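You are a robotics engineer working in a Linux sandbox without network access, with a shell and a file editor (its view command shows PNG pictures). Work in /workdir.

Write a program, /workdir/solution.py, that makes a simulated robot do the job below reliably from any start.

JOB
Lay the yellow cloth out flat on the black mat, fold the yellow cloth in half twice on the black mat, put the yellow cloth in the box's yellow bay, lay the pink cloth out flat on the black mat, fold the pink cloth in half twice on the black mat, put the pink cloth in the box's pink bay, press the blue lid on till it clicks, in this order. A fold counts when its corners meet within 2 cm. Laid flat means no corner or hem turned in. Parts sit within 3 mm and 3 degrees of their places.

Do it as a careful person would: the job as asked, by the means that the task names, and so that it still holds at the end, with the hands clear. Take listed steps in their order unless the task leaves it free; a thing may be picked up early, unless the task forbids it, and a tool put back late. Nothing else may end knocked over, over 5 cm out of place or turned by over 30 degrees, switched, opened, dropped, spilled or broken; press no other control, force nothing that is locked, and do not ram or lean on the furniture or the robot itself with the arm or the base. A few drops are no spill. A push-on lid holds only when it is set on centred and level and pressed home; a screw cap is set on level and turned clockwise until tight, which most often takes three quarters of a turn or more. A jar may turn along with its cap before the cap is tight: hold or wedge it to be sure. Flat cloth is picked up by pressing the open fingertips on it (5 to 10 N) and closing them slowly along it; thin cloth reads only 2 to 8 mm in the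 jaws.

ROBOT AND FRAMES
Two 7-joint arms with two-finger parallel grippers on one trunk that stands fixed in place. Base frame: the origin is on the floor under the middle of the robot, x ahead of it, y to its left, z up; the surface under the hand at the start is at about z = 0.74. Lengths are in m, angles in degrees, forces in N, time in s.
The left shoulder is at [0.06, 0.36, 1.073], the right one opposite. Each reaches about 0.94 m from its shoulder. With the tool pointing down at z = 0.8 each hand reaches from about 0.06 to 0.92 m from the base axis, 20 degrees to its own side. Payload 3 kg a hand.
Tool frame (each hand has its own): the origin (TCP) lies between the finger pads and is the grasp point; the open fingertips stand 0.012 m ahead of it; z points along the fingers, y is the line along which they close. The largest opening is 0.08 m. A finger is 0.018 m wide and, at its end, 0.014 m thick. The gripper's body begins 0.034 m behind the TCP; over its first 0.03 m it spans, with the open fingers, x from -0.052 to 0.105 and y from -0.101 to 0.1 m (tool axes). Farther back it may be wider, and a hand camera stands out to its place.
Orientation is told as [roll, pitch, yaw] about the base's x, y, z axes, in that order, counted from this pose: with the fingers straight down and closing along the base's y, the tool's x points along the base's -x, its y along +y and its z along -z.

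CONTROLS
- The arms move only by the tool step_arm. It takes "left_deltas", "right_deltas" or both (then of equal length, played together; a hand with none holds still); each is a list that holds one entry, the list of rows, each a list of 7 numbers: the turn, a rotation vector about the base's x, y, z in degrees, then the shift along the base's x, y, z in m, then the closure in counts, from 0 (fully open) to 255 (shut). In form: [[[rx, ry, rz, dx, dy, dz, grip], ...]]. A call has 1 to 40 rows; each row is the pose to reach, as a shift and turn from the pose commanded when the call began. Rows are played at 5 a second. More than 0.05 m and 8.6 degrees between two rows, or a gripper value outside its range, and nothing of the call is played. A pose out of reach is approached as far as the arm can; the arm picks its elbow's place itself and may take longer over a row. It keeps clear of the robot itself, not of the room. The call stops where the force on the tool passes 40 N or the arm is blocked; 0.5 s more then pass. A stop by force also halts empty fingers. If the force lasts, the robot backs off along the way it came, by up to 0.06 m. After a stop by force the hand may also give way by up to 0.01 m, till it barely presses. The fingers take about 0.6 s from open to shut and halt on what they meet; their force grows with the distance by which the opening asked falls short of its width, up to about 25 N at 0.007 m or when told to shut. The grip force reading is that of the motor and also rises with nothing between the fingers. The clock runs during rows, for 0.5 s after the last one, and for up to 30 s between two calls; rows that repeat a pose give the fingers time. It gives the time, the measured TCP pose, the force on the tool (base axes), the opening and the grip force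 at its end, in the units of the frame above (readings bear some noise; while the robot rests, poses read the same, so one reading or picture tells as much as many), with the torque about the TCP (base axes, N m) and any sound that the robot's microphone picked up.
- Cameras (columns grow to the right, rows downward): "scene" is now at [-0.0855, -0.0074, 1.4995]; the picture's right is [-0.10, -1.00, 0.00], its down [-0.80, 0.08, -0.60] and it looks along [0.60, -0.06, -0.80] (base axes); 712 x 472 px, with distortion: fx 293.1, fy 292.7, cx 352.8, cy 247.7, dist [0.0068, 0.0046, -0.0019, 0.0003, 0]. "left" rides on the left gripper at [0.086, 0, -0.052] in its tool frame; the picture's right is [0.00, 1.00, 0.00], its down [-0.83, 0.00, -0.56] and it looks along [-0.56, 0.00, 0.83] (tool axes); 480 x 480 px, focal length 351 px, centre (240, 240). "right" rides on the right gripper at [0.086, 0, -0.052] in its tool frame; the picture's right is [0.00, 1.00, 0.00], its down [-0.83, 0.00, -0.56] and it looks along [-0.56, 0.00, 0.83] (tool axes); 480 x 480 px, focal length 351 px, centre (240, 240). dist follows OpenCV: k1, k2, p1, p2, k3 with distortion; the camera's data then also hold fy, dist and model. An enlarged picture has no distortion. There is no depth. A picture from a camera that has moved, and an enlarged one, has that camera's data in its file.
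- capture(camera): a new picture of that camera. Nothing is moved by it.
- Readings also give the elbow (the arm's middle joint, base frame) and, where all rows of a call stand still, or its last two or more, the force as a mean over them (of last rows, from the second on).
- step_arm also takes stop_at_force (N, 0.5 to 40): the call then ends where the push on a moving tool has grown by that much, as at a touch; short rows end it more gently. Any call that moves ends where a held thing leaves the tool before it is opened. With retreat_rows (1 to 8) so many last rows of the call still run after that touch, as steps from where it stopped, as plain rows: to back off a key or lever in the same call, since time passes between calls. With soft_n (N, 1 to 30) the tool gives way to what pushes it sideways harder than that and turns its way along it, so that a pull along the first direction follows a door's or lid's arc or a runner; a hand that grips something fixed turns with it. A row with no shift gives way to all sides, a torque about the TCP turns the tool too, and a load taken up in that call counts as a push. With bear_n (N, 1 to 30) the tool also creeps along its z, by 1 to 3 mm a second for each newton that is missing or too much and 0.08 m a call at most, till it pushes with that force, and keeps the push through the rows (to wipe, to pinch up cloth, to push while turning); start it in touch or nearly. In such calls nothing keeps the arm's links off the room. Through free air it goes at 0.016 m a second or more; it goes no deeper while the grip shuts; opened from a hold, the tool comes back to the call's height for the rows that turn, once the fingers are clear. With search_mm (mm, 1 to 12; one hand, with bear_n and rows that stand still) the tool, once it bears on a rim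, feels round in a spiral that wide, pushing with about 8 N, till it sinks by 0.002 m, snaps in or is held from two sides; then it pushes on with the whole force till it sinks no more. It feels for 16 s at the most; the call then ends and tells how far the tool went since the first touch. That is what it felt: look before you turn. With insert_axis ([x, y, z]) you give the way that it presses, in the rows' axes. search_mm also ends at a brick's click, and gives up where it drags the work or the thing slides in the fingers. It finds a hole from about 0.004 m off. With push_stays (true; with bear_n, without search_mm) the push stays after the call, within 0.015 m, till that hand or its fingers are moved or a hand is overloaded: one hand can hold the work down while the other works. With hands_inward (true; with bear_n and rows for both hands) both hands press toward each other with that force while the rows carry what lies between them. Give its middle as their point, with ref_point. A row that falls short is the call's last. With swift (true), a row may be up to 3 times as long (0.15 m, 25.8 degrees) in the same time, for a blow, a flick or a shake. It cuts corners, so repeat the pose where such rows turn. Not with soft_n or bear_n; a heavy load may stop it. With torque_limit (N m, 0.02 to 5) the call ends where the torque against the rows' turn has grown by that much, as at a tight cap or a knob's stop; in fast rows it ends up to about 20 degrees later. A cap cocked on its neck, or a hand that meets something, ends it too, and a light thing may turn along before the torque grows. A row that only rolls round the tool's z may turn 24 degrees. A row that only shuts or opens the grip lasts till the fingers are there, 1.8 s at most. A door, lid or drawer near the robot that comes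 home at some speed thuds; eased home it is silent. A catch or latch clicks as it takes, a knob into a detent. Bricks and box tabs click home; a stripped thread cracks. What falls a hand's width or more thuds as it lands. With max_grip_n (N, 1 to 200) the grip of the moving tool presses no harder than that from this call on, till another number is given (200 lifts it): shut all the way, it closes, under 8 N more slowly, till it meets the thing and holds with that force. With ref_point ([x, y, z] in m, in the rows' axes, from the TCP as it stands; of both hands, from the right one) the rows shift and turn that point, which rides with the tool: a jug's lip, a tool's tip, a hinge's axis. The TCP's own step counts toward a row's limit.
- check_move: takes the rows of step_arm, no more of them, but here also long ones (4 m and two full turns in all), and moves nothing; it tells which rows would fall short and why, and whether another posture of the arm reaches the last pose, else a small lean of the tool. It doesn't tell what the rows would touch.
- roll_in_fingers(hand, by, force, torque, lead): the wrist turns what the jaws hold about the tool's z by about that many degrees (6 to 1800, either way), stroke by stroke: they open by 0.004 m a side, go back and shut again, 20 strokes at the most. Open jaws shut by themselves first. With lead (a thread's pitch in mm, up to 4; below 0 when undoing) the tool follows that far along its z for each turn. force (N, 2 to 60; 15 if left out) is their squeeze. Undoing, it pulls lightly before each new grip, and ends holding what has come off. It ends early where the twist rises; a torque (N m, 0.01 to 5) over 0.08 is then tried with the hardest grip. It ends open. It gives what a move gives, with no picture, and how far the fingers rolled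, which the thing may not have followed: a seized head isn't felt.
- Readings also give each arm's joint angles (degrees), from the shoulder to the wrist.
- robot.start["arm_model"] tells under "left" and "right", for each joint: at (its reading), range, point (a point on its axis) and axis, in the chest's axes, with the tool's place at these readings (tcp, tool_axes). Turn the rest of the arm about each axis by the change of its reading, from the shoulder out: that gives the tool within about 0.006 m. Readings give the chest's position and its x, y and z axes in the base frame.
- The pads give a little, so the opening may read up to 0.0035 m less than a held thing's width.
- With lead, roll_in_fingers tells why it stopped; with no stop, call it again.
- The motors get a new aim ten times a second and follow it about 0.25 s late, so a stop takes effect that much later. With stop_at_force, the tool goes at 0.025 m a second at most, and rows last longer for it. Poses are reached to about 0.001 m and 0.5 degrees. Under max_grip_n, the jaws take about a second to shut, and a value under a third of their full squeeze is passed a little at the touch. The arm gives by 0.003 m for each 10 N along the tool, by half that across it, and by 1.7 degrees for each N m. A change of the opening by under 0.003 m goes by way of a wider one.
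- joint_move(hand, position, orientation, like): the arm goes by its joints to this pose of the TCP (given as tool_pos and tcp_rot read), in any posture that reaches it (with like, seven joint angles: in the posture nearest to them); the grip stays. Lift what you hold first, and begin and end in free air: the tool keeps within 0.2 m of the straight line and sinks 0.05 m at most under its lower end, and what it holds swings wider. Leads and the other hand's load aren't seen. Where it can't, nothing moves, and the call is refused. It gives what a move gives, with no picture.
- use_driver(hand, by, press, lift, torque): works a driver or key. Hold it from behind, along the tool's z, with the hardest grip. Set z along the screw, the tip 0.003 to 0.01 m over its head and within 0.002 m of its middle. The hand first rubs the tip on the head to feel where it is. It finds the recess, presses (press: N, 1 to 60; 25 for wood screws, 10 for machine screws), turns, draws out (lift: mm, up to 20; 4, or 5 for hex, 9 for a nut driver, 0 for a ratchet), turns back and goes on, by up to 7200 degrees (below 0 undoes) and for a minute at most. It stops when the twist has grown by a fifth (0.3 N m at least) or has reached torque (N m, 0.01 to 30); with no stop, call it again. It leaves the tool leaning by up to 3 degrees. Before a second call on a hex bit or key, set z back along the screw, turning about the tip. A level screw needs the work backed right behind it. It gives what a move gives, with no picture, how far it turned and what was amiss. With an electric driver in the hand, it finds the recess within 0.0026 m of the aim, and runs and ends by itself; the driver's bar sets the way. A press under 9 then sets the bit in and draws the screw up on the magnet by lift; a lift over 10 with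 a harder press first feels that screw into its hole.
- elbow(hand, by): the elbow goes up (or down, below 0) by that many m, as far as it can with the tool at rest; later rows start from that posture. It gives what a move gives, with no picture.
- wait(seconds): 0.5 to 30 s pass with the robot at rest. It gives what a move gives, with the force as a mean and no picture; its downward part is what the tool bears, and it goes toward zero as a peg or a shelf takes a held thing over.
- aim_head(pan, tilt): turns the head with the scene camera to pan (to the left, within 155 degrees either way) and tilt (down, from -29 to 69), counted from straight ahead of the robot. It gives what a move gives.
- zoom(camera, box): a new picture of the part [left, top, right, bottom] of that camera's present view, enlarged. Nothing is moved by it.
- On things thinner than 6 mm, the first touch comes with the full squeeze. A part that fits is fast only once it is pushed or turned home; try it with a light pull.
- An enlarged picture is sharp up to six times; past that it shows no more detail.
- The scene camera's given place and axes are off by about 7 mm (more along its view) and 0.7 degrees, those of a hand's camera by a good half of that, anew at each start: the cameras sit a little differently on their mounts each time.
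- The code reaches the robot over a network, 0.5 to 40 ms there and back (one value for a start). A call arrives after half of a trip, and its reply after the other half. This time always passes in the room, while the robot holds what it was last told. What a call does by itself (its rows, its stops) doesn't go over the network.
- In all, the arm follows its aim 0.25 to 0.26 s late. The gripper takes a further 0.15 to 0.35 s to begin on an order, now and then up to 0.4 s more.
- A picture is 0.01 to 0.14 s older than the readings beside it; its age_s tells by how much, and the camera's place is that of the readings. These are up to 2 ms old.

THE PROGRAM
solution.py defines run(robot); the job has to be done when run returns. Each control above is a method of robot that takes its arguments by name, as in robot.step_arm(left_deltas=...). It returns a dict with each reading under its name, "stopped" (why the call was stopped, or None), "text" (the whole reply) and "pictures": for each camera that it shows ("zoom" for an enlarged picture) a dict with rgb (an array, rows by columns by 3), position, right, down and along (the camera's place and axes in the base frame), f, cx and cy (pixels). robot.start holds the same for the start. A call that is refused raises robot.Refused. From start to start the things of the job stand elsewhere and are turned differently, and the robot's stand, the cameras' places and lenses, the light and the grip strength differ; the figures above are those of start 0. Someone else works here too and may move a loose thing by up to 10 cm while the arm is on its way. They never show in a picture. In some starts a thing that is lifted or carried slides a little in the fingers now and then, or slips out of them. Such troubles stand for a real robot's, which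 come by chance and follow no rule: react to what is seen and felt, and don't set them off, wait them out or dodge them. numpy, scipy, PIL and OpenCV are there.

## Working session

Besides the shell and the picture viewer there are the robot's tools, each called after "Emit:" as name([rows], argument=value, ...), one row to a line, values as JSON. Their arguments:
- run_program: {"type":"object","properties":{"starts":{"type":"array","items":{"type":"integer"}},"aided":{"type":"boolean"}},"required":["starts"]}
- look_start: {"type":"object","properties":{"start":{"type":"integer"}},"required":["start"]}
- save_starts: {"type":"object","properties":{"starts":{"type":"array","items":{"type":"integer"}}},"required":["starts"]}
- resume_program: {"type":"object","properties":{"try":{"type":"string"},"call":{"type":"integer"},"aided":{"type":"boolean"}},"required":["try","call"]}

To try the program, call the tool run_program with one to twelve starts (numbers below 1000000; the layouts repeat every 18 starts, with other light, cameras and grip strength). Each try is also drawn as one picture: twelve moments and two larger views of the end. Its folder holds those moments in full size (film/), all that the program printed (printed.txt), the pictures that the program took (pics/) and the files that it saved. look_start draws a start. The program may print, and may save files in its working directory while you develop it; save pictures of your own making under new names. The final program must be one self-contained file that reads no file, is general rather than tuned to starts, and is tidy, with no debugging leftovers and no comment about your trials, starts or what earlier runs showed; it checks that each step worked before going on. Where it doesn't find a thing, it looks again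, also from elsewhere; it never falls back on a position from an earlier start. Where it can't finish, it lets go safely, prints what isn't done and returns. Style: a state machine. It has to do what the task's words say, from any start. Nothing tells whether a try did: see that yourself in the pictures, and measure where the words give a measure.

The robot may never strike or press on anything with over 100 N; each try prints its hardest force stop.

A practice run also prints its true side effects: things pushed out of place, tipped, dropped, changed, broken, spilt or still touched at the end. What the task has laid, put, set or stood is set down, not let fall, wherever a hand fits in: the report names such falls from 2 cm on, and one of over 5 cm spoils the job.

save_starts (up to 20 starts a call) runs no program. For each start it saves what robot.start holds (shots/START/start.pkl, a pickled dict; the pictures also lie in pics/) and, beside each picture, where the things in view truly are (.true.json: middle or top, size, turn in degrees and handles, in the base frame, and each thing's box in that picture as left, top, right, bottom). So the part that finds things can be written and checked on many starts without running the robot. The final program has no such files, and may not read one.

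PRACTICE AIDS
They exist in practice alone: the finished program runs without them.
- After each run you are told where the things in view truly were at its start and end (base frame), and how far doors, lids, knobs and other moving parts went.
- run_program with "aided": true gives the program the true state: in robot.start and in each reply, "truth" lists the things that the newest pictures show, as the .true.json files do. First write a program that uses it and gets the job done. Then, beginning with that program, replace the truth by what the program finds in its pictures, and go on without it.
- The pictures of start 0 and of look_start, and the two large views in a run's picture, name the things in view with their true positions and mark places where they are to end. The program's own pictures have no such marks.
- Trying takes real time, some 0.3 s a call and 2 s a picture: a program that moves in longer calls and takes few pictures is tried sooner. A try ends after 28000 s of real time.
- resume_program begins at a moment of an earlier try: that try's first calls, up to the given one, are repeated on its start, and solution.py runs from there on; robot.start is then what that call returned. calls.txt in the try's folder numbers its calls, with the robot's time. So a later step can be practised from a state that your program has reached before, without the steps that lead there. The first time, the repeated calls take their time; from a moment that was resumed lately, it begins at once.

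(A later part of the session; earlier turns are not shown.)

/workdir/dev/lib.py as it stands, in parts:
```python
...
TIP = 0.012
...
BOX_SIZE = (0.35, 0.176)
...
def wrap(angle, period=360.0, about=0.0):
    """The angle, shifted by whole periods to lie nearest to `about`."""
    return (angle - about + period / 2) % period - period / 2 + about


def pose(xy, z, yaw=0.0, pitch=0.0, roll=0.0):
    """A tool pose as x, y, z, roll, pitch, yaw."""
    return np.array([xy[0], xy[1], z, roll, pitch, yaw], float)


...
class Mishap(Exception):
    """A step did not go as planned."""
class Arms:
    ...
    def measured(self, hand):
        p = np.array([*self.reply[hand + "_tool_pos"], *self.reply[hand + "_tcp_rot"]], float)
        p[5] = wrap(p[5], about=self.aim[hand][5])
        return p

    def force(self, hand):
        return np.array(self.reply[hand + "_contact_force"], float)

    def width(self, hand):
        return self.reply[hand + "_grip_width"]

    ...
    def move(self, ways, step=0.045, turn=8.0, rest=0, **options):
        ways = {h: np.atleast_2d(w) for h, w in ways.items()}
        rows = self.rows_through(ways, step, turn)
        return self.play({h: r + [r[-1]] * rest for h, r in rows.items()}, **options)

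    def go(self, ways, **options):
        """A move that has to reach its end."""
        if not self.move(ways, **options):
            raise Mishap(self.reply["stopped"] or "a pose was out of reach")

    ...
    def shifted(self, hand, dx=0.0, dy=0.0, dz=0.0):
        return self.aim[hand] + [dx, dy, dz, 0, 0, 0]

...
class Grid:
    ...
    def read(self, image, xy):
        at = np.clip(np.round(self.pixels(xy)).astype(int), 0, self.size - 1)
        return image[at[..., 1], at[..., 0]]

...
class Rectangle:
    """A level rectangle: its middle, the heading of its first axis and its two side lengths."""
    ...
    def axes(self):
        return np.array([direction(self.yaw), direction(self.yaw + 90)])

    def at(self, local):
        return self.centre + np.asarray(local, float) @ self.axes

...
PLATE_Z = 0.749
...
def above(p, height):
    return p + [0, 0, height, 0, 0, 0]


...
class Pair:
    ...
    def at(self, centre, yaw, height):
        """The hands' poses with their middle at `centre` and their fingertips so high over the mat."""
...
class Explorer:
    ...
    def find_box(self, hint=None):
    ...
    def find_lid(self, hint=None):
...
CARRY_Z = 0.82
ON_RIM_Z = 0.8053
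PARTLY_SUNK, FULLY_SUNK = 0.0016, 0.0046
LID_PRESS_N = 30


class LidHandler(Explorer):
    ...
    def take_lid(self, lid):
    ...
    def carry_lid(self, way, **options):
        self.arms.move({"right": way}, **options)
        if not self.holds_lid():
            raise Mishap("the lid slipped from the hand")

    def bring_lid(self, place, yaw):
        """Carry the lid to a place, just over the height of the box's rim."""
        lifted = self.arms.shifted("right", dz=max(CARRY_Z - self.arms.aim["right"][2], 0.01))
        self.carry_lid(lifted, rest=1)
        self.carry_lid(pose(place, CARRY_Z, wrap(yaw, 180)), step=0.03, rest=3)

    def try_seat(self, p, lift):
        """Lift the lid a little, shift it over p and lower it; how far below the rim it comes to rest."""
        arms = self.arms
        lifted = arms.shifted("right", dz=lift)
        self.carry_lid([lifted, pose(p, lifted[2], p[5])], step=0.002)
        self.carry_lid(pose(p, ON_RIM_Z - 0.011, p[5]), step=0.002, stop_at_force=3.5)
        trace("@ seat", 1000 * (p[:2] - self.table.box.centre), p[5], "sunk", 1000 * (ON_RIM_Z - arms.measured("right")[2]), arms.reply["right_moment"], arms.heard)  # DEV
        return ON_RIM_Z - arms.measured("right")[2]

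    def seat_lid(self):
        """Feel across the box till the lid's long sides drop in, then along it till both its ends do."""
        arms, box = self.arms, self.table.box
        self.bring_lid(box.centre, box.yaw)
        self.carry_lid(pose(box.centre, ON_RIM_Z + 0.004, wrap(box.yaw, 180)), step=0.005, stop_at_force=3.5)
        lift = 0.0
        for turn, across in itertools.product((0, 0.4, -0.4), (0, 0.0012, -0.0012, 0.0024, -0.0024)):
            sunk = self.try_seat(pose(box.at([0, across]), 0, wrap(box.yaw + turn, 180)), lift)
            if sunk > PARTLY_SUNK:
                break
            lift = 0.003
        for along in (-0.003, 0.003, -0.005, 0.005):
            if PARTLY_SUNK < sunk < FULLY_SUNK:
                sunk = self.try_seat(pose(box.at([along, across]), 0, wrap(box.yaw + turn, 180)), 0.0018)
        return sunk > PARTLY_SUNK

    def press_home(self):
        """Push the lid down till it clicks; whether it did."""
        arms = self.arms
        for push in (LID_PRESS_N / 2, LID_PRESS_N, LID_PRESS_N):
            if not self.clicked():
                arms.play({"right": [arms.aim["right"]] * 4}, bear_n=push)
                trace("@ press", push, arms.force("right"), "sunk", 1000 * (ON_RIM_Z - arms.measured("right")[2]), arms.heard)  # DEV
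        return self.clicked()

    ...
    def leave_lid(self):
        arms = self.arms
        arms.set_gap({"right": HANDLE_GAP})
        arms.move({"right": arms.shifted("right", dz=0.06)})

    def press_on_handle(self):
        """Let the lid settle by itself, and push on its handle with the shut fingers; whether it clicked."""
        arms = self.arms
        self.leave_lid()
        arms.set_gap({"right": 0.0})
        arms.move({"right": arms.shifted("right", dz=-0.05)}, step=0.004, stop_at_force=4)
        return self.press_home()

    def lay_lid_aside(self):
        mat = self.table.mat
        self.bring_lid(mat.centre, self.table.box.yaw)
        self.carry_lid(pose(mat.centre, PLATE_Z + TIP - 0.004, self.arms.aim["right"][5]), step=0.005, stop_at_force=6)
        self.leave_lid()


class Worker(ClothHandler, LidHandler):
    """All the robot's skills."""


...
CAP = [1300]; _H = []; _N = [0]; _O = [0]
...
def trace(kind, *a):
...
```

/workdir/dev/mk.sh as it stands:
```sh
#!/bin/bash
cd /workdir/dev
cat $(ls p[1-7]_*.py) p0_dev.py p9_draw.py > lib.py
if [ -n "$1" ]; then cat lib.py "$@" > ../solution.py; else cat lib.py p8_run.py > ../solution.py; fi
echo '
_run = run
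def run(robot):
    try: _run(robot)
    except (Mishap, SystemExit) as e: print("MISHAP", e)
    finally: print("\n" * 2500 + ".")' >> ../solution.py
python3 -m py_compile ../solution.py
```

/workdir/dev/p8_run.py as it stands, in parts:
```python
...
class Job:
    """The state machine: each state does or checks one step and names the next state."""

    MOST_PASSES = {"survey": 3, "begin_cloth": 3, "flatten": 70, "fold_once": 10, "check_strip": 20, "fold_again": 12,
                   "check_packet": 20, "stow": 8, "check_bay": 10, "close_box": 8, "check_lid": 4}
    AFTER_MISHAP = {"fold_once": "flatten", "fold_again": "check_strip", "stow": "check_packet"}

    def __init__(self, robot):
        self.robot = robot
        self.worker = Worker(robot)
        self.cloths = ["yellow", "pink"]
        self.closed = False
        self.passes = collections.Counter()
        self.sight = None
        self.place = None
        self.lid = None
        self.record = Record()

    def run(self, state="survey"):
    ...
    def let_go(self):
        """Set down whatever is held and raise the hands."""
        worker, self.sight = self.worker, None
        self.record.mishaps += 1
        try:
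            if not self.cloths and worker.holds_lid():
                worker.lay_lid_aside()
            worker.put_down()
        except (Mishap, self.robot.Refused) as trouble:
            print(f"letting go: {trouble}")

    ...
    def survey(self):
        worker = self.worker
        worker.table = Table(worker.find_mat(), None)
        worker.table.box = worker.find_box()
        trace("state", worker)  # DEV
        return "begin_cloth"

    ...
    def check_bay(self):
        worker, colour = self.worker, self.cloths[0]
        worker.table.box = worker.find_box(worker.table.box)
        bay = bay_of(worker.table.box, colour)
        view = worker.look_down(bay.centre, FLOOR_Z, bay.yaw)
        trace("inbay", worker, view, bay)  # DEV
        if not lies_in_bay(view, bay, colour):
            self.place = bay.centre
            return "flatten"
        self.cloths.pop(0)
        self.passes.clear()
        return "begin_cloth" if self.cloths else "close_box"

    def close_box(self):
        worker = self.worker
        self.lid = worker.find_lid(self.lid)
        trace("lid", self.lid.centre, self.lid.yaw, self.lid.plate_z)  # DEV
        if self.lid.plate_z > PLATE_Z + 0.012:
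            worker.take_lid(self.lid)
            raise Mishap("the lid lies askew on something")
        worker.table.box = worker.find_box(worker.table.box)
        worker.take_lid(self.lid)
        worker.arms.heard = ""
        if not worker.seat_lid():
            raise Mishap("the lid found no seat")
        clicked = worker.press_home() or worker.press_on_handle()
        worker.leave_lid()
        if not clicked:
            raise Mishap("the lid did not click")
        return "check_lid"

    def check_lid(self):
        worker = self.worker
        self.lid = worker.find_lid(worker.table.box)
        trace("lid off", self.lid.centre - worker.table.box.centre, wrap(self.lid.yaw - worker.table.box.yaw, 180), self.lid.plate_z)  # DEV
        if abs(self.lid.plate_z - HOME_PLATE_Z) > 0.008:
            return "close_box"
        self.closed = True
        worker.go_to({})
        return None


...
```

```bash
cd /workdir/dev; for s in 0 4 1 2; do echo == $s; grep -v '^   \. \|^saved\|RESTORE\|^ *\.$\|^ *$\|^spot\|^calib\|^lies_at' ../runs/115_start$s/printed.txt | cut -c1-130 | head -48; done
```

```text
== 0
outline [0.4551, -0.2543] -0.5548 [0.3468, 0.1721] [24, 24, 24, 23]
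STATE close_box 1 t 13
outline [0.4908, -0.4787] 2.0742 [0.3349, 0.1689] [24, 24, 24, 24]
lid [0.4917, -0.4789] 2.0742 0.7523
outline [0.4552, -0.2546] -0.557 [0.3468, 0.1723] [24, 24, 24, 24]
@ seat [0.0, 0.0] -0.557 sunk 4.2 [0.0, 0.0, 0.26] 
@ seat [-2.9999, 0.0292] -0.557 sunk 5.7 [-0.03, -0.05, 0.28] 
@ press 15.0 [-0.7, -1.9, 10.6] sunk 6.2 
@ press 30 [-7.8, -4.1, 26.6] sunk 7.8 snap
STATE check_lid 1 t 48
outline [0.4535, -0.2543] -1.4952 [0.3685, 0.1855] [24, 24, 24, 24]
lid off [-0.0016, 0.0001] -0.9381 0.7855
Done: both cloths are folded and boxed, the lid is on.
== 4
outline [0.6553, -0.2059] 0.16 [0.3438, 0.1711] [24, 24, 24, 21]
STATE close_box 1 t 14
outline [0.7397, -0.4125] 5.1824 [0.3327, 0.1676] [24, 24, 24, 24]
lid [0.7436, -0.4131] 5.1824 0.7496
outline [0.6553, -0.2059] 0.1549 [0.3438, 0.1711] [24, 24, 24, 19]
@ seat [0.0, 0.0] 0.1549 sunk -0.7 [-0.02, 0.0, 0.02] 
@ seat [-0.0032, 1.2] 0.1549 sunk 0.0 [0.01, 0.04, 0.0] 
@ seat [0.0032, -1.2] 0.1549 sunk -0.4 [0.03, -0.02, 0.02] 
@ seat [-0.0065, 2.4] 0.1549 sunk 0.0 [-0.02, -0.13, 0.05] 
@ seat [0.0065, -2.4] 0.1549 sunk 0.2 [-0.09, -0.14, -0.03] 
@ seat [0.0, 0.0] 0.5549 sunk -1.1 [-0.01, 0.01, 0.0] 
@ seat [-0.0032, 1.2] 0.5549 sunk -0.3 [-0.15, 0.36, -0.09] 
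@ seat [0.0032, -1.2] 0.5549 sunk -0.3 [0.11, 0.24, -0.02] 
@ seat [-0.0065, 2.4] 0.5549 sunk -0.3 [0.03, -0.01, 0.02] 
@ seat [0.0065, -2.4] 0.5549 sunk -0.1 [0.15, 0.24, -0.06] 
@ seat [0.0, 0.0] -0.2451 sunk 2.8 [0.05, 0.03, 0.03] 
@ seat [-3.0, -0.0081] -0.2451 sunk 3.4 [-0.02, -0.01, -0.01] 
@ seat [3.0, 0.0081] -0.2451 sunk 3.8 [0.01, 0.0, 0.14] 
@ seat [-5.0, -0.0135] -0.2451 sunk 3.1 [-0.01, -0.02, 0.02] 
@ seat [5.0, 0.0135] -0.2451 sunk 5.0 [-0.04, -0.14, 0.05] 
@ press 15.0 [-10.3, -1.5, 13.6] sunk 6.8 snap
STATE check_lid 1 t 83
outline [0.659, -0.2073] -0.1566 [0.3652, 0.1838] [24, 24, 24, 24]
lid off [0.0027, -0.0016] -0.3115 0.7828
Done: both cloths are folded and boxed, the lid is on.
== 1
outline [0.5538, -0.2039] 0.1929 [0.3438, 0.1713] [24, 24, 24, 24]
STATE close_box 1 t 13
outline [0.5534, -0.4101] -2.7416 [0.333, 0.168] [24, 24, 24, 24]
lid [0.5539, -0.4106] -2.7416 0.75
outline [0.5536, -0.2039] 0.1722 [0.3441, 0.1714] [24, 24, 24, 19]
@ seat [0.0, 0.0] 0.1722 sunk 2.2 [-0.01, -0.1, -0.03] 
@ seat [-3.0, -0.009] 0.1722 sunk 0.7 [-0.07, -0.05, 0.08] 
close_box: the lid found no seat
STATE close_box 2 t 52
outline [0.5442, 0.0714] 0.5807 [0.3347, 0.1713] [24, 24, 24, 24]
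lid [0.5451, 0.0719] 0.5807 0.7535
outline [0.5522, -0.2029] 0.2501 [0.3442, 0.1713] [24, 24, 24, 21]
@ seat [0.0, 0.0] 0.2501 sunk -0.7 [0.02, -0.05, 0.03] 
@ seat [-0.0052, 1.2] 0.2501 sunk -0.4 [-0.09, 0.22, -0.03] 
@ seat [0.0052, -1.2] 0.2501 sunk 5.2 [-0.05, -0.14, 0.04] 
@ press 15.0 [-6.7, -1.5, 13.9] sunk 5.4 
@ press 30 [-12.8, -3.8, 29.5] sunk 6.4 snap
STATE check_lid 1 t 92
outline [0.5528, -0.2038] 0.285 [0.3652, 0.1839] [24, 24, 24, 24]
lid off [0.0006, -0.0009] 0.0349 0.7828
Done: both cloths are folded and boxed, the lid is on.
== 2
outline [0.5049, -0.2553] 0.4385 [0.3425, 0.1708] [24, 24, 24, 24]
STATE close_box 1 t 13
outline [0.5962, -0.4672] -3.6253 [0.3319, 0.1674] [24, 24, 24, 24]
lid [0.5972, -0.4683] -3.6253 0.7484
outline [0.5049, -0.2552] 0.4624 [0.3431, 0.171] [24, 24, 24, 23]
@ seat [0.0, 0.0] 0.4624 sunk -0.2 [0.13, 0.32, -0.01] 
@ seat [-0.0097, 1.2] 0.4624 sunk 0.0 [0.02, -0.07, 0.0] 
@ seat [0.0097, -1.2] 0.4624 sunk -0.1 [-0.13, -0.32, -0.08] 
@ seat [-0.0194, 2.3999] 0.4624 sunk 0.4 [-0.02, -0.03, -0.01] 
@ seat [0.0194, -2.3999] 0.4624 sunk -0.1 [-0.01, 0.01, -0.01] 
@ seat [0.0, 0.0] 0.8624 sunk -0.3 [-0.02, -0.04, -0.02] 
@ seat [-0.0097, 1.2] 0.8624 sunk 0.0 [-0.01, -0.01, -0.01] 
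@ seat [0.0097, -1.2] 0.8624 sunk 0.3 [0.0, -0.06, 0.01] 
@ seat [-0.0194, 2.3999] 0.8624 sunk -0.1 [0.03, -0.03, 0.03] 
@ seat [0.0194, -2.3999] 0.8624 sunk 0.1 [0.04, -0.39, 0.01] 
@ seat [0.0, 0.0] 0.0624 sunk -0.2 [0.0, 0.0, 0.0] 
@ seat [-0.0097, 1.2] 0.0624 sunk 0.1 [0.01, 0.04, 0.0] 
@ seat [0.0097, -1.2] 0.0624 sunk 0.6 [-0.09, -0.17, 0.02] 
@ seat [-0.0194, 2.3999] 0.0624 sunk 0.2 [0.04, -0.06, 0.01] 
@ seat [0.0194, -2.3999] 0.0624 sunk 0.3 [0.01, -0.07, 0.01] 
close_box: the lid found no seat
STATE close_box 2 t 87
outline [0.4935, 0.0199] 0.5902 [0.3338, 0.1704] [24, 24, 24, 24]
lid [0.4943, 0.0195] 0.5902 0.7521
outline [0.5048, -0.2556] 0.4019 [0.3429, 0.1708] [24, 24, 24, 22]
@ seat [0.0, 0.0] 0.4019 sunk 0.1 [0.01, -0.01, 0.03] 
@ seat [-0.0084, 1.2] 0.4019 sunk 0.3 [0.17, 0.33, 0.03] 
@ seat [0.0084, -1.2] 0.4019 sunk 0.8 [-0.12, -0.45, 0.06] 
@ seat [-0.0168, 2.3999] 0.4019 sunk 0.0 [0.05, -0.13, 0.01] 
@ seat [0.0168, -2.3999] 0.4019 sunk 0.3 [-0.03, -0.01, -0.02] 
@ seat [0.0, 0.0] 0.8019 sunk 0.3 [0.09, -0.17, 0.06] 
@ seat [-0.0084, 1.2] 0.8019 sunk 0.4 [-0.01, -0.01, 0.01] 
@ seat [0.0084, -1.2] 0.8019 sunk 0.0 [-0.08, -0.15, 0.03] 
@ seat [-0.0168, 2.3999] 0.8019 sunk 0.2 [-0.02, 0.01, -0.01] 
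@ seat [0.0168, -2.3999] 0.8019 sunk 0.6 [-0.04, -0.09, 0.01] 
@ seat [0.0, 0.0] 0.0019 sunk 0.2 [0.03, 0.03, 0.04] 
@ seat [-0.0084, 1.2] 0.0019 sunk 0.5 [-0.01, 0.02, -0.01] 
@ seat [0.0084, -1.2] 0.0019 sunk 0.3 [0.03, -0.02, 0.02] 
@ seat [-0.0168, 2.3999] 0.0019 sunk 1.2 [0.01, -0.07, -0.02] 
@ seat [0.0168, -2.3999] 0.0019 sunk 0.6 [0.0, 0.02, 0.02] 
close_box: the lid found no seat
STATE close_box 3 t 162
outline [0.4949, 0.0188] 0.8573 [0.3336, 0.1703] [24, 24, 24, 24]
lid [0.495, 0.0186] 0.8573 0.752
outline [0.5045, -0.2554] 0.4181 [0.3428, 0.1707] [24, 24, 24, 21]
@ seat [0.0, 0.0] 0.4181 sunk 0.2 [0.02, -0.03, 0.01] 
@ seat [-0.0088, 1.2] 0.4181 sunk 0.1 [0.09, 0.11, -0.02] 
@ seat [0.0088, -1.2] 0.4181 sunk 0.6 [-0.03, 0.02, -0.01] 
```

```bash
cd /workdir/dev; grep '^lid\|^STATE\|^outline' ../runs/115_start2/printed.txt | cut -c1-70 | tr '\n' ';' | sed 's/STATE/\n/g'; grep -c . ../runs/115_start2/calls.txt; tail -3 ../runs/115_start2/calls.txt | cut -c1-600
cat > e52.py <<'E'
def run(robot):
    job = Job(robot); w = job.worker; job.survey(); arms = w.arms; h = "right"
    def rep(n): m = arms.measured(h); print("@", n, (1000 * (m - arms.aim[h])[:3]).round(1), (m - arms.aim[h])[3:].round(2), arms.force(h).round(1), arms.reply["right_moment"], "w", arms.width(h))
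    def settle(p):
        aim = p.copy()
        for _ in range(3):
            arms.move({h: aim}, rest=2); m = arms.measured(h); print("@  servo", (1000 * (m - p)[:3]).round(1), (m - p)[3:].round(2))
            aim = aim + (p - m)
    lid = w.find_lid()
    for k in range(3):
        w.take_lid(lid); rep("taken")
        g = arms.aim[h].copy()
        arms.move({h: above(g, 0.015)}, rest=3); rep("lifted")
        arms.move({h: above(g, 0.0)}, step=0.005, rest=3); rep("down"); m = arms.measured(h)
        w.leave_lid()
        lid = w.find_lid(lid); print("@ BIAS", (1000 * (lid.centre - m[:2])).round(2), round(lid.yaw - m[5], 2), lid.plate_z, arms.measured(h) - arms.aim[h])
        bias = np.array([*(lid.centre - m[:2]), lid.yaw - m[5]])
        lid.centre = lid.centre - bias[:2] * [0, 1]; lid.yaw -= bias[2]
    box = w.table.box = w.find_box(w.table.box)
    w.take_lid(lid); g = arms.measured(h); off = g[:2] - lid.centre; print("@ off", off)
    p = pose(box.centre - bias[:2] * [0, 1] + off * [1, 0], ON_RIM_Z + 0.004, box.yaw - bias[2])
    w.bring_lid(p[:2], p[5]); settle(p)
    arms.move({h: arms.shifted(h, dz=-0.014)}, step=0.002, stop_at_force=3.5); print("@ sunk", 1000 * (ON_RIM_Z - arms.measured(h)[2]), (1000 * (arms.measured(h) - p)[:2]).round(1), (arms.measured(h) - p)[3:].round(2), arms.reply["right_moment"])
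    w.leave_lid(); job.check_lid()
E
./mk.sh p8_run.py e52.py
```

```text
outline [0.5049, -0.2553] 0.4385 [0.3425, 0.1708] [24, 24, 24, 24];
 close_box 1 t 13;outline [0.5962, -0.4672] -3.6253 [0.3319, 0.1674] [24, 24, 24, 24];lid [0.5972, -0.4683] -3.6253 0.7484;outline [0.5049, -0.2552] 0.4624 [0.3431, 0.171] [24, 24, 24, 23];
 close_box 2 t 87;outline [0.4935, 0.0199] 0.5902 [0.3338, 0.1704] [24, 24, 24, 24];lid [0.4943, 0.0195] 0.5902 0.7521;outline [0.5048, -0.2556] 0.4019 [0.3429, 0.1708] [24, 24, 24, 22];
 close_box 3 t 162;outline [0.4949, 0.0188] 0.8573 [0.3336, 0.1703] [24, 24, 24, 24];lid [0.495, 0.0186] 0.8573 0.752;outline [0.5045, -0.2554] 0.4181 [0.3428, 0.1707] [24, 24, 24, 21];
 close_box 4 t 233;outline [0.4946, 0.0194] 0.7237 [0.3337, 0.1704] [24, 24, 24, 24];lid [0.4947, 0.0192] 0.7237 0.7521;outline [0.5047, -0.2557] 0.4742 [0.3427, 0.1707] [24, 24, 24, 24];
 close_box 5 t 305;outline [0.4951, 0.0187] 0.5707 [0.3336, 0.1703] [24, 24, 24, 24];lid [0.4953, 0.0186] 0.5707 0.7519;outline [0.5045, -0.2556] 0.4614 [0.3427, 0.1706] [24, 24, 24, 23];
 close_box 6 t 377;outline [0.4969, 0.0178] 0.6684 [0.3335, 0.1704] [24, 24, 24, 24];lid [0.4971, 0.0177] 0.6684 0.7519;outline [0.5046, -0.2556] 0.5311 [0.3428, 0.1707] [24, 24, 24, 24];
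 close_box 7 t 447;outline [0.495, 0.0198] 0.7626 [0.3337, 0.1704] [24, 24, 24, 24];lid [0.495, 0.0198] 0.7626 0.7521;outline [0.5045, -0.2557] 0.5351 [0.3426, 0.1706] [24, 24, 24, 22];
 close_box 8 t 518;outline [0.4936, 0.0195] 1.0921 [0.3333, 0.1702] [24, 24, 24, 24];lid [0.4938, 0.0194] 1.0921 0.7516;outline [0.5046, -0.2556] 0.5171 [0.3427, 0.1707] [24, 24, 24, 20];445
443 587.2 s step_arm
444 587.9 s step_arm
445 588.6 s step_arm
```

Emit:
run_program(starts=[2,4])

```text
start 2: the program ran to its end; ended at 100 s after 83 calls; force stops 0; side effects: none; picture: runs/116_start2/film.png
truly, at the start (base frame, m): yellow cloth middle [0.376, 0.338, 0.764]; black mat top [0.495, 0.02, 0.742], turned -90.0 degrees; box's yellow bay top [0.417, -0.255, 0.744], turned -90.0 degrees; pink cloth middle [0.701, 0.33, 0.76]; box's pink bay top [0.592, -0.255, 0.744], turned -90.0 degrees; blue lid middle [0.597, -0.468, 0.757], turned -94.0 degrees; grey wipe box middle [0.505, -0.255, 0.76], turned -90.0 degrees
truly, at the end (base frame, m): yellow cloth middle [0.376, 0.338, 0.764]; black mat top [0.495, 0.02, 0.742], turned -90.0 degrees; box's yellow bay top [0.417, -0.255, 0.744], turned -90.0 degrees; pink cloth middle [0.701, 0.33, 0.76]; box's pink bay top [0.592, -0.255, 0.744], turned -90.0 degrees; blue lid middle [0.505, -0.255, 0.792], turned -90.0 degrees; folded work t-shirt middle [0.525, 0.678, 0.769], turned -89.0 degrees; yellow knob middle [0.515, -0.665, 0.749], turned -160.0 degrees; folded work t-shirt middle [0.521, 0.668, 0.749], turned -91.0 degrees; ring nut middle [0.44, -0.675, 0.744], turned -90.0 degrees; grey wipe box middle [0.505, -0.255, 0.76], turned -90.0 degrees; blue knob middle [0.515, -0.717, 0.749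], turned -110.0 degrees; thumb nut middle [0.375, -0.71, 0.746], turned -90.0 degrees; ring nut middle [0.44, -0.722, 0.744], turned -90.0 degrees; ring nut middle [0.44, -0.769, 0.744], turned -90.0 degrees; red knob middle [0.515, -0.769, 0.749], turned -50.0 degrees

















































































































































































































































































































































































































































































































































































































































































































































































































































































































































































































































































































































































































































































































































































































































































































































































































































































































































































































































































































































































































































































































































































































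
















































































































































































































































































































































































.

start 4: the program ran to its end; ended at 102 s after 83 calls; force stops 0; side effects: none; picture: runs/116_start4/film.png
truly, at the start (base frame, m): yellow cloth middle [0.571, 0.36, 0.76]; black mat top [0.645, 0.07, 0.742], turned -90.0 degrees; box's yellow bay top [0.567, -0.205, 0.744], turned -90.0 degrees; pink cloth middle [0.795, 0.372, 0.757]; box's pink bay top [0.742, -0.205, 0.744], turned -90.0 degrees; blue lid middle [0.743, -0.412, 0.757], turned -85.0 degrees; grey wipe box middle [0.655, -0.205, 0.76], turned -90.0 degrees
truly, at the end (base frame, m): yellow cloth middle [0.571, 0.36, 0.76]; black mat top [0.645, 0.07, 0.742], turned -90.0 degrees; box's yellow bay top [0.567, -0.205, 0.744], turned -90.0 degrees; pink cloth middle [0.795, 0.372, 0.757]; box's pink bay top [0.742, -0.205, 0.744], turned -90.0 degrees; blue lid middle [0.656, -0.205, 0.797], turned -90.0 degrees; thumb nut middle [0.525, -0.66, 0.746], turned -90.0 degrees; ring nut middle [0.59, -0.625, 0.744], turned -90.0 degrees; ring nut middle [0.59, -0.672, 0.744], turned -90.0 degrees; thumb nut middle [0.525, -0.72, 0.746], turned -90.0 degrees; yellow knob middle [0.665, -0.615, 0.749], turned -160.0 degrees; ring nut middle [0.59, -0.719, 0.744], turned -90.0 degrees; blue knob middle [0.665, -0.667, 0.749], turned -110.0 degrees; folded work t-shirt middle [0.675, 0.728, 0.769],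 turned -89.0 degrees










































































































































































































































































































































































































































































































































































































































































































































































































































































































































































































































































































































































































































































































































































































































































































































































































































































































































































































































































































































































































































































































































































































































































































































































































































































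























































































































.
```

```bash
cd /workdir/dev; for s in 2 4; do echo == $s; grep '^@\|^lid\|^calib\|MISH' ../runs/116_start$s/printed.txt | cut -c1-170; done
```

```text
== 2
calib mat [0.4952 0.019  0.0086 0.3072] rms 0.25 [100, 100, 100, 100, 100] [1.0, -4.6, -4.9, -4.2, -13.0, -16.7, 0.8, -1.3, 4.9, -4.4, 3.3, -9.4, 4.5, -3.0, -8.5, -3.8, 5
@ taken [0.3 0.  0. ] [ 0.  -0.1 -0.1] [ 0.7 -0.3  0. ] [0.0, 0.0, -0.01] w 0.0202
@ lifted [-0.2  0.   0.1] [0. 0. 0.] [-0.3 -0.2 -2.6] [-0.02, 0.01, -0.02] w 0.0202
@ down [0.4 0.7 0.1] [ 0.  -0.1  0. ] [ 0.1 -0.3 -2.1] [-0.01, -0.01, 0.01] w 0.0202
@ BIAS [-0.37 -0.53] 0.39 0.748350302004729 [ 0.00031741  0.00299921  0.00270606 -0.1        -0.00749242 -0.22751021]
@ taken [-0.2  0.5  0.1] [-0.1  0.   0. ] [-1.9  0.2  4.9] [-0.34, 0.31, -0.2] w 0.0201
@ lifted [-0.9  1.3  0.6] [-0.1  0.   0. ] [-0.2 -0.1 -2.2] [0.04, 0.0, 0.02] w 0.0201
@ down [-0.3 -0.1  0.2] [-0.1  0.   0. ] [-0.2 -0.3 -2.4] [0.02, 0.05, 0.01] w 0.0201
@ BIAS [-0.25 -0.81] 0.52 0.7486823113025375 [-0.00035835 -0.00239684  0.00240606 -0.3        -0.10749242 -0.2       ]
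@ taken [-0.7  0.1 -0.4] [ 0.   0.  -0.1] [0.3 0.1 0.4] [0.2, 0.38, -0.03] w 0.02
@ lifted [0.3 1.  0. ] [0. 0. 0.] [ 0.   0.1 -1.8] [0.02, 0.0, -0.01] w 0.02
@ down [ 0.7 -0.1 -0.2] [0. 0. 0.] [ 0.5 -0.7 -1.2] [0.03, -0.03, -0.03] w 0.02
@ BIAS [-0.15 -0.8 ] 0.47 0.7478344991901681 [-0.00407441 -0.00174978  0.00170606 -0.5        -0.40749242  0.        ]
@ off [-5.19384371e-05 -3.00000000e-04]
@  servo [ 0.5 -0.6  0.6] [0.   0.2  0.03]
@  servo [-0.4 -0.1  0.7] [ 0.   -0.3   0.03]
@  servo [-0.3 -0.1 -0.9] [0.   0.2  0.03]
@ sunk 4.0999999999999925 [-0.   0.6] [0.   0.1  0.03] [0.0, -0.06, 0.03]
lid off [-0.0001, 0.0005] 0.0406 0.7826
== 4
calib mat [0.6455 0.069  0.0025 0.3079] rms 0.27 [100, 100, 100, 100, 100] [1.3, -10.1, -5.0, -0.2, -8.5, -0.5, 0.3, 1.3, -0.5, -6.7, 5.1, -2.1, -3.1, -2.9, 1.8, 1.3, 3.3
@ taken [ 0.2 -0.3 -0.8] [ 0.  -0.1  0. ] [ 1.9  0.5 -0.1] [0.13, 0.27, -0.11] w 0.0198
@ lifted [ 0.3 -0.1 -0.1] [0.  0.  0.1] [ 0.6 -0.8 -1.7] [0.03, 0.0, -0.03] w 0.0198
@ down [ 0.2 -0.1 -0.3] [0.  0.  0.1] [ 0.2  0.2 -2.4] [0.0, -0.01, 0.02] w 0.0198
@ BIAS [ 0.04 -1.01] -0.0 0.7497325084410623 [-0.0018817  -0.00024441 -0.0018613  -0.10540932 -0.17298755  0.07175739]
@ taken [-0.2  0.2 -0.2] [0. 0. 0.] [-0.3 -0.2  0.8] [-0.09, 0.15, 0.08] w 0.0198
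@ lifted [-0.6  0.4 -1.6] [0. 0. 0.] [ 0.1 -0.1 -2.5] [-0.07, 0.0, 0.0] w 0.0198
@ down [ 0.   0.3 -0.1] [-0.1 -0.1  0. ] [ 1.2 -0.9  0.5] [-0.08, 0.34, -0.01] w 0.0198
@ BIAS [-0.17 -1.17] 0.11 0.7495344240633869 [-0.00216165  0.00024651 -0.00096126 -0.10509284 -0.17303717 -0.2       ]
@ taken [0.  0.4 0.1] [ 0.1 -0.1  0.1] [ 0.   0.1 -0.2] [-0.03, -0.18, 0.07] w 0.0199
@ lifted [0.6 0.7 0.1] [0. 0. 0.] [-0.1 -0.5 -2.3] [0.03, 0.01, -0.02] w 0.0199
@ down [0.9 0.  0.4] [ 0.  -0.1  0. ] [ 0.3  0.6 -1.8] [0.04, 0.0, -0.01] w 0.0199
@ BIAS [ 1.26 -0.62] 0.22 0.7502452226104991 [-0.0012508   0.00188741 -0.00045563  0.23795555  0.02015444  0.1       ]
@ off [5.36063051e-04 1.00000000e-04]
@  servo [-1.7 -0.1  0.1] [0.   0.   0.29]
@  servo [ 0.3 -0.1  0.4] [ 0.    0.   -0.21]
@  servo [ 0.2 -0.1 -0.3] [ 0.    0.   -0.21]
@ sunk -0.49999999999994493 [ 1.6 -0.3] [ 0.    0.   -0.21] [0.02, 0.0, -0.02]
lid off [0.0012, -0.0007] -0.2925 0.7897
```

```bash
cd /workdir/dev
python3 - <<'E'
s=open('p5_hands.py').read()
a=s.index("    def seat_lid(self):"); b=s.index("    def press_home(self):")
new='''    def seat_lid(self, seat):
        """Feel round the seat till the lid's long sides drop in, then along it till both ends do; whether it sank."""
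        self.bring_lid(seat.centre, seat.yaw)
        self.carry_lid(pose(seat.centre, ON_RIM_Z + 0.004, seat.yaw), step=0.005, stop_at_force=3.5)
        for across, turn in SEAT_TRIALS:
            lift = max(ON_RIM_Z + 0.003 - self.arms.aim["right"][2], 0.002)
            sunk = self.try_seat(pose(seat.at([0, across]), 0, seat.yaw + turn), lift)
            for along in (-0.003, 0.003, -0.005, 0.005):
                if PARTLY_SUNK < sunk < FULLY_SUNK:
                    sunk = self.try_seat(pose(seat.at([along, across]), 0, seat.yaw + turn), 0.0012)
            if sunk > PARTLY_SUNK:
                return True
        return False

'''
s=s[:a]+new+s[b:]
s=s.replace('''LID_PRESS_N = 30
''','''SEAT_TRIALS = [(0.0007 * i, 0.22 * j) for i, j in sorted(itertools.product(range(-3, 4), repeat=2), key=np.linalg.norm)
               if (i + j) % 2 == 0][:21]
LID_PRESS_N = 30
''')
a=s.index("    def lay_lid_aside(self):"); b=s.index("class Worker(")
s=s[:a]+'''    def set_lid_down(self, place, yaw):
        """Lay the lid on the table or the mat; the hand's pose when it let go."""
        self.bring_lid(place, yaw)
        self.carry_lid(pose(place, PLATE_Z + TIP + 0.012, yaw))
        self.carry_lid(pose(place, PLATE_Z + TIP - 0.004, yaw), step=0.003, stop_at_force=3)
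        held = self.arms.measured("right")
        self.leave_lid()
        return held


'''+s[b:]
s=s.replace("self.carry_lid(pose(place, CARRY_Z, wrap(yaw, 180)), step=0.03, rest=3)","self.carry_lid(pose(place, CARRY_Z, yaw), step=0.03, rest=3)")
open('p5_hands.py','w').write(s)
s=open('p8_run.py').read()
a=s.index("    def close_box(self):"); b=s.index("    def check_lid(self):")
s=s[:a]+'''    def square_lid(self):
        """Lift the lid and set it down again, so that it lies exactly as the jaws hold it."""
        worker = self.worker
        self.lid = lid = worker.find_lid(self.lid)
        trace("lid", self.lid.centre, self.lid.yaw, self.lid.plate_z)  # DEV
        worker.take_lid(lid)
        place = lid if lid.plate_z < PLATE_Z + 0.012 else worker.table.mat
        self.held = worker.set_lid_down(place.centre, wrap(place.yaw, 180))
        return "close_box"

    def close_box(self):
        """Seat the lid, allowing for how far the camera sees it from where the hand left it, and press it home."""
        worker, held = self.worker, self.held
        self.lid = lid = worker.find_lid(Rectangle(held[:2], held[5], BOX_SIZE))
        aside, askew = lid.axes[1] @ (lid.centre - held[:2]), lid.yaw - held[5]
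        trace("lid bias", 1000 * aside, askew)  # DEV
        if abs(aside) > 0.004 or abs(askew) > 1.2:
            return "square_lid"
        box = worker.table.box = worker.find_box(worker.table.box)
        worker.take_lid(lid)
        worker.arms.heard = ""
        if not worker.seat_lid(Rectangle(box.centre - aside * lid.axes[1], wrap(box.yaw - askew, 180), BOX_SIZE)):
            raise Mishap("the lid found no seat")
        clicked = worker.press_home() or worker.press_on_handle()
        worker.leave_lid()
        if not clicked:
            raise Mishap("the lid did not click")
        return "check_lid"

'''+s[b:]
s=s.replace('''            return "close_box"
        self.closed = True''','''            return "square_lid"
        self.closed = True''')
s=s.replace('''"begin_cloth" if self.cloths else "close_box"''','''"begin_cloth" if self.cloths else "square_lid"''')
s=s.replace('''"check_bay": 10, "close_box": 8, "check_lid": 4}''','''"check_bay": 10, "square_lid": 14, "close_box": 10, "check_lid": 4}''')
s=s.replace('''"stow": "check_packet"}''','''"stow": "check_packet",
                    "close_box": "square_lid"}''')
s=s.replace("worker.lay_lid_aside()","worker.set_lid_down(worker.table.mat.centre, wrap(worker.table.box.yaw, 180))")
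s=s.replace("        self.lid = None\n","        self.lid = None\n        self.held = None\n")
open('p8_run.py','w').write(s)
E
cat > e51.py <<'E'
def run(robot):
    CAP[0] = 150
    job = Job(robot); w = job.worker; job.survey(); job.cloths = []
    job.run("square_lid")
E
cat > lidlog.sh <<'E'
#!/bin/bash
for d in "$@"; do echo == $d; grep '^@\|^lid\|MISH\|_box:\|_lid:\|^STATE\|one:' $d/printed.txt | sed -E 's/@ seat \[([-0-9]+\.[0-9])[0-9]*, ([-0-9]+\.[0-9])[0-9]*\] ([-0-9]+\.[0-9]{1,2})[0-9]* sunk/(\1,\2,\3)/; s/STATE //' | cut -c1-70 | tr '\n' ';' | tr -s ' '; echo; done; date
E
chmod +x lidlog.sh; ./mk.sh p8_run.py e51.py; python3 -c "
from lib import *
print(np.round(SEAT_TRIALS,4).tolist())"
```

```text
[[0.0, 0.0], [-0.0007, -0.22], [-0.0007, 0.22], [0.0007, -0.22], [0.0007, 0.22], [-0.0014, 0.0], [0.0, -0.44], [0.0, 0.44], [0.0014, 0.0], [-0.0014, -0.44], [-0.0014, 0.44], [0.0014, -0.44], [0.0014, 0.44], [-0.0021, -0.22], [-0.0021, 0.22], [-0.0007, -0.66], [-0.0007, 0.66], [0.0007, -0.66], [0.0007, 0.66], [0.0021, -0.22], [0.0021, 0.22]]
```

Emit:
run_program(starts=[2,4,3,5])

```text
start 2: the program ran to its end; ended at 220 s after 180 calls; force stops 0; side effects: none; picture: runs/117_start2/film.png
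truly, at the start (base frame, m): yellow cloth middle [0.376, 0.338, 0.764]; black mat top [0.495, 0.02, 0.742], turned -90.0 degrees; box's yellow bay top [0.417, -0.255, 0.744], turned -90.0 degrees; pink cloth middle [0.701, 0.33, 0.76]; box's pink bay top [0.592, -0.255, 0.744], turned -90.0 degrees; blue lid middle [0.597, -0.468, 0.757], turned -94.0 degrees; grey wipe box middle [0.505, -0.255, 0.76], turned -90.0 degrees
truly, at the end (base frame, m): yellow cloth middle [0.376, 0.338, 0.764]; black mat top [0.495, 0.02, 0.742], turned -90.0 degrees; box's yellow bay top [0.421, -0.257, 0.744], turned -89.0 degrees; pink cloth middle [0.701, 0.33, 0.76]; box's pink bay top [0.596, -0.253, 0.744], turned -89.0 degrees; blue lid middle [0.509, -0.255, 0.791], turned -89.0 degrees; grey wipe box middle [0.509, -0.255, 0.76], turned -89.0 degrees; folded work t-shirt middle [0.525, 0.678, 0.769], turned -89.0 degrees; folded work t-shirt middle [0.521, 0.668, 0.749], turned -91.0 degrees; yellow knob middle [0.515, -0.665, 0.749], turned -160.0 degrees; ring nut middle [0.44, -0.675, 0.744], turned -90.0 degrees











































































































































































































































































































































































































































































































































































































































































































































































































































































































































































































































































































































































































































































































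






















































































































































































































































































































































































































































































































































































































































































































































































































































































































































































































































































































































































































































































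.

start 4: the program ran to its end; ended at 167 s after 159 calls; force stops 0; side effects: none; picture: runs/117_start4/film.png
truly, at the start (base frame, m): yellow cloth middle [0.571, 0.36, 0.76]; black mat top [0.645, 0.07, 0.742], turned -90.0 degrees; box's yellow bay top [0.567, -0.205, 0.744], turned -90.0 degrees; pink cloth middle [0.795, 0.372, 0.757]; box's pink bay top [0.742, -0.205, 0.744], turned -90.0 degrees; blue lid middle [0.743, -0.412, 0.757], turned -85.0 degrees; grey wipe box middle [0.655, -0.205, 0.76], turned -90.0 degrees
truly, at the end (base frame, m): yellow cloth middle [0.571, 0.36, 0.76]; black mat top [0.645, 0.07, 0.742], turned -90.0 degrees; box's yellow bay top [0.567, -0.205, 0.744], turned -90.0 degrees; pink cloth middle [0.795, 0.372, 0.757]; box's pink bay top [0.742, -0.205, 0.744], turned -90.0 degrees; blue lid middle [0.719, -0.355, 0.779], turned -87.0 degrees; grey wipe box middle [0.655, -0.205, 0.76], turned -90.0 degrees; yellow knob middle [0.665, -0.615, 0.749], turned -160.0 degrees











































































































































































































































































































































































































































































































































































































































































































































































































































































































































































































































































































































































































































































































































































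






















































































































































































































































































































































































































































































































































































































































































































































































































































































































































































































































































































































































































.

start 3: the program ran to its end; ended at 70 s after 57 calls; force stops 0; side effects: none; picture: runs/117_start3/film.png
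truly, at the start (base frame, m): yellow cloth middle [0.513, 0.248, 0.76]; black mat top [0.595, -0.03, 0.742], turned -90.0 degrees; box's yellow bay top [0.517, -0.305, 0.744], turned -90.0 degrees; pink cloth middle [0.773, 0.309, 0.759]; box's pink bay top [0.692, -0.305, 0.744], turned -90.0 degrees; blue lid middle [0.615, -0.546, 0.757], turned -101.0 degrees; grey wipe box middle [0.605, -0.305, 0.76], turned -90.0 degrees; folded work t-shirt middle [0.625, 0.628, 0.769], turned -89.0 degrees; folded work t-shirt middle [0.621, 0.618, 0.749], turned -91.0 degrees
truly, at the end (base frame, m): yellow cloth middle [0.513, 0.248, 0.76]; black mat top [0.595, -0.03, 0.742], turned -90.0 degrees; box's yellow bay top [0.517, -0.305, 0.744], turned -90.0 degrees; pink cloth middle [0.773, 0.309, 0.759]; box's pink bay top [0.692, -0.305, 0.744], turned -90.0 degrees; blue lid middle [0.605, -0.305, 0.791], turned -90.0 degrees; folded work t-shirt middle [0.625, 0.628, 0.769], turned -89.0 degrees; folded work t-shirt middle [0.621, 0.618, 0.749], turned -91.0 degrees; grey wipe box middle [0.605, -0.305, 0.76], turned -90.0 degrees; ring nut middle [0.54, -0.725, 0.744], turned -90.0 degrees; thumb nut middle [0.475, -0.76, 0.746], turned -90.0 degrees; yellow knob middle [0.615, -0.715, 0.749], turned -160.0 degrees
























































































































































































































































































































































































































































































































































































































































































































































































































































































































































































































































































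









































































































































































































































































































































































































































































































































































































































































































































































































































































































































































































































































































































































































































































































































































































































































































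.

start 5: the program ran to its end; ended at 132 s after 111 calls; force stops 0; side effects: none; picture: runs/117_start5/film.png
truly, at the start (base frame, m): yellow cloth middle [0.465, 0.298, 0.761]; black mat top [0.545, 0.02, 0.742], turned -90.0 degrees; box's yellow bay top [0.467, -0.255, 0.744], turned -90.0 degrees; pink cloth middle [0.687, 0.281, 0.758]; box's pink bay top [0.642, -0.255, 0.744], turned -90.0 degrees; blue lid middle [0.563, -0.49, 0.757], turned 86.0 degrees; grey wipe box middle [0.555, -0.255, 0.76], turned -90.0 degrees
truly, at the end (base frame, m): yellow cloth middle [0.465, 0.298, 0.761]; black mat top [0.545, 0.02, 0.742], turned -90.0 degrees; box's yellow bay top [0.466, -0.256, 0.744], turned -90.0 degrees; pink cloth middle [0.687, 0.281, 0.758]; box's pink bay top [0.641, -0.256, 0.744], turned -90.0 degrees; blue lid middle [0.553, -0.256, 0.791], turned 90.0 degrees; folded work t-shirt middle [0.575, 0.678, 0.769], turned -89.0 degrees; ring nut middle [0.49, -0.675, 0.744], turned -90.0 degrees; yellow knob middle [0.565, -0.665, 0.749], turned -160.0 degrees; folded work t-shirt middle [0.571, 0.668, 0.749], turned -91.0 degrees; thumb nut middle [0.425, -0.71, 0.746], turned -90.0 degrees; grey wipe box middle [0.553, -0.256, 0.76], turned -90.0 degrees; ring nut middle [0.49, -0.722, 0.744], turned -90.0 degrees; blue knob middle [0.565, -0.717, 0.749], turned -110.0 degrees; thumb nut middle [0.425, -0.77, 0.746], turned -90.0 degrees; ring nut middle [0.49, -0.769, 0.744], turned -90.0 degrees







































































































































































































































































































































































































































































































































































































































































































































































































































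


























































































































































































































































































































































































































































































































































































































































































































































































































































































































































































































































































































































































































































































































































































































































































































































































































































































































































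.
```

```bash
cd /workdir/dev; ./lidlog.sh ../runs/117*
```

```text
== ../runs/117_start2
square_lid 1 t 14;lid [0.5974, -0.4685] -3.6301 0.7494;close_box 1 t 36;lid bias -0.7138 0.3846;(0.0,0.7,0.04) -0.5 [0.15, 0.28, 0.0] ;(0.0,0.0,-0.17) -0.2 [-0.11, 0.02, 0.0] ;(0.0,0.0,0.26) -0.2 [-0.01, -0.02, 0.0] ;(0.0,1.4,-0.17) -0.3 [-0.01, -0.01, 0.01] ;(0.0,1.4,0.26) -1.1 [0.0, -0.02, -0.02] ;(0.0,-0.6,0.04) -0.7 [0.0, -0.01, 0.02] ;(0.0,0.7,-0.39) -0.2 [0.18, 0.3, 0.0] ;(0.0,0.7,0.48) -0.4 [-0.04, -0.11, -0.01] ;(0.0,2.1,0.04) -0.5 [-0.03, 0.01, 0.0] ;(0.0,-0.6,-0.39) -0.2 [-0.12, 0.27, -0.08] ;(0.0,-0.6,0.48) -0.5 [0.02, -0.01, -0.02] ;(0.0,2.1,-0.39) -0.4 [0.14, 0.31, -0.01] ;(0.0,2.1,0.48) -0.5 [-0.04, -0.01, 0.01] ;(0.0,-1.3,-0.17) -0.4 [-0.15, 0.33, 0.01] ;(0.0,-1.3,0.26) -0.5 [0.01, -0.04, 0.01] ;(0.0,0.0,-0.61) -0.2 [0.09, -0.17, 0.07] ;(0.0,0.0,0.70) -0.3 [-0.19, 0.33, 0.04] ;(0.0,1.4,-0.61) -0.5 [-0.23, -0.32, -0.08] ;(0.0,1.4,0.70) -0.3 [0.02, -0.02, 0.03] ;(0.0,2.8,-0.17) -0.4 [-0.15, -0.33, -0.04] ;(0.0,2.8,0.26) -0.3 [-0.19, -0.35, -0.04] ;close_box: the lid found no seat;square_lid 2 t 118;lid [0.4958, 0.02] 0.8777 0.7521;close_box 2 t 141;lid bias -0.3129 0.4284;(-0.0,0.3,-0.04) 0.1 [0.0, 0.07, -0.04] ;(-0.0,-0.3,-0.26) -0.1 [0.0, 0.0, 0.02] ;(-0.0,-0.3,0.17) -0.1 [0.0, 0.01, 0.02] ;(-0.0,1.0,-0.26) 0.0 [-0.02, 0.02, 0.02] ;(-0.0,1.0,0.17) 0.0 [-0.03, 0.03, -0.02] ;(-0.0,-1.0,-0.04) -0.1 [0.04, -0.05, 0.01] ;(-0.0,0.3,-0.48) -0.1 [0.01, -0.01, 0.01] ;(-0.0,0.3,0.39) 0.0 [-0.12, 0.35, -0.03] ;(-0.0,1.7,-0.04) -0.3 [0.0, 0.01, 0.01] ;(-0.0,-1.0,-0.48) -0.2 [0.0, 0.0, 0.0] ;(-0.0,-1.0,0.39) 0.1 [0.01, 0.06, -0.02] ;(-0.0,1.7,-0.48) 0.1 [0.04, 0.14, 0.02] ;(-0.0,1.7,0.39) 0.4 [0.01, 0.03, 0.0] ;(-0.0,-1.7,-0.26) 0.0 [0.09, -0.17, 0.03] ;(-0.0,-1.7,0.17) 0.0 [-0.04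, -0.12, -0.01] ;(-0.0,-0.3,-0.70) -0.7 [-0.02, 0.01, 0.07] ;(-0.0,-0.3,0.61) -0.3 [-0.01, 0.01, -0.02] ;(-0.0,1.0,-0.70) -0.3 [0.05, -0.12, 0.0] ;(-0.0,1.0,0.61) 3.3 [-0.02, -0.01, 0.0] ;(-3.0,1.0,0.61) 3.4 [0.18, 0.03, -0.32] ;(2.9,1.0,0.61) 5.3 [-0.03, 0.0, -0.23] ;@ press 15.0 [-9.5, -3.2, 13.2] sunk 7.2 snap;check_lid 1 t 220;MISHAP sim time cap;
== ../runs/117_start3
square_lid 1 t 14;lid [0.6146, -0.5461] -10.4892 0.7517;close_box 1 t 37;lid bias 0.3264 0.1075;(-0.0,-0.3,0.01) 5.0 [0.01, -0.01, 0.01] ;@ press 15.0 [-1.9, -1.5, 10.2] sunk 6.8 snap;check_lid 1 t 66;lid off [-0.0004, -0.0] 0.0495 0.7848;Done: both cloths are folded and boxed, the lid is on.;
== ../runs/117_start4
square_lid 1 t 14;lid [0.7439, -0.4132] 5.1819 0.7499;close_box 1 t 38;lid bias -1.2537 0.1029;close_box: the lid slipped from the hand;square_lid 2 t 59;square_lid: the lid is not in sight;square_lid 3 t 93;square_lid: the lid is not in sight;square_lid 4 t 130;square_lid: the lid is not in sight;square_lid 5 t 167;MISHAP sim time cap;
== ../runs/117_start5
square_lid 1 t 14;lid [0.5631, -0.4899] -4.8931 0.7528;close_box 1 t 36;lid bias 0.1381 -0.5081;close_box: the lid has been moved;square_lid 2 t 46;lid [0.5628, -0.4887] -5.5165 0.7529;close_box 2 t 65;lid bias 0.0704 -0.6769;(-0.0,-0.0,0.00) -0.8 [0.03, 0.01, 0.0] ;(-0.0,-0.7,-0.21) 0.0 [0.02, 0.03, -0.02] ;(-0.0,-0.7,0.22) -0.5 [0.0, -0.02, -0.03] ;(-0.0,0.6,-0.21) -0.5 [0.22, 0.49, 0.02] ;(-0.0,0.6,0.22) -0.1 [-0.13, -0.34, -0.03] ;(-0.0,-1.4,0.00) -0.1 [-0.02, 0.01, 0.02] ;(-0.0,-0.0,-0.43) -0.2 [0.22, 0.3, -0.03] ;(-0.0,-0.0,0.44) 0.3 [0.01, 0.01, -0.01] ;(-0.0,1.3,0.00) -0.2 [-0.02, -0.1, 0.06] ;(-0.0,-1.4,-0.43) -0.2 [0.03, 0.0, 0.01] ;(-0.0,-1.4,0.44) -0.2 [0.23, 0.11, -0.1] ;(-0.0,1.3,-0.43) 0.3 [-0.01, 0.07, 0.06] ;(-0.0,1.3,0.44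) -0.1 [0.01, -0.01, 0.01] ;(-0.0,-2.1,-0.21) 2.8 [0.07, -0.1, -0.14] ;(-3.0,-2.1,-0.21) 5.1 [-0.03, -0.1, 0.03] ;@ press 15.0 [-1.1, 2.1, 11.0] sunk 6.8 snap;check_lid 1 t 128;lid off [-0.0023, -0.0016] -0.181 0.7865;Done: both cloths are folded and boxed, the lid is on.;
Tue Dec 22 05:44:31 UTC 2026
```

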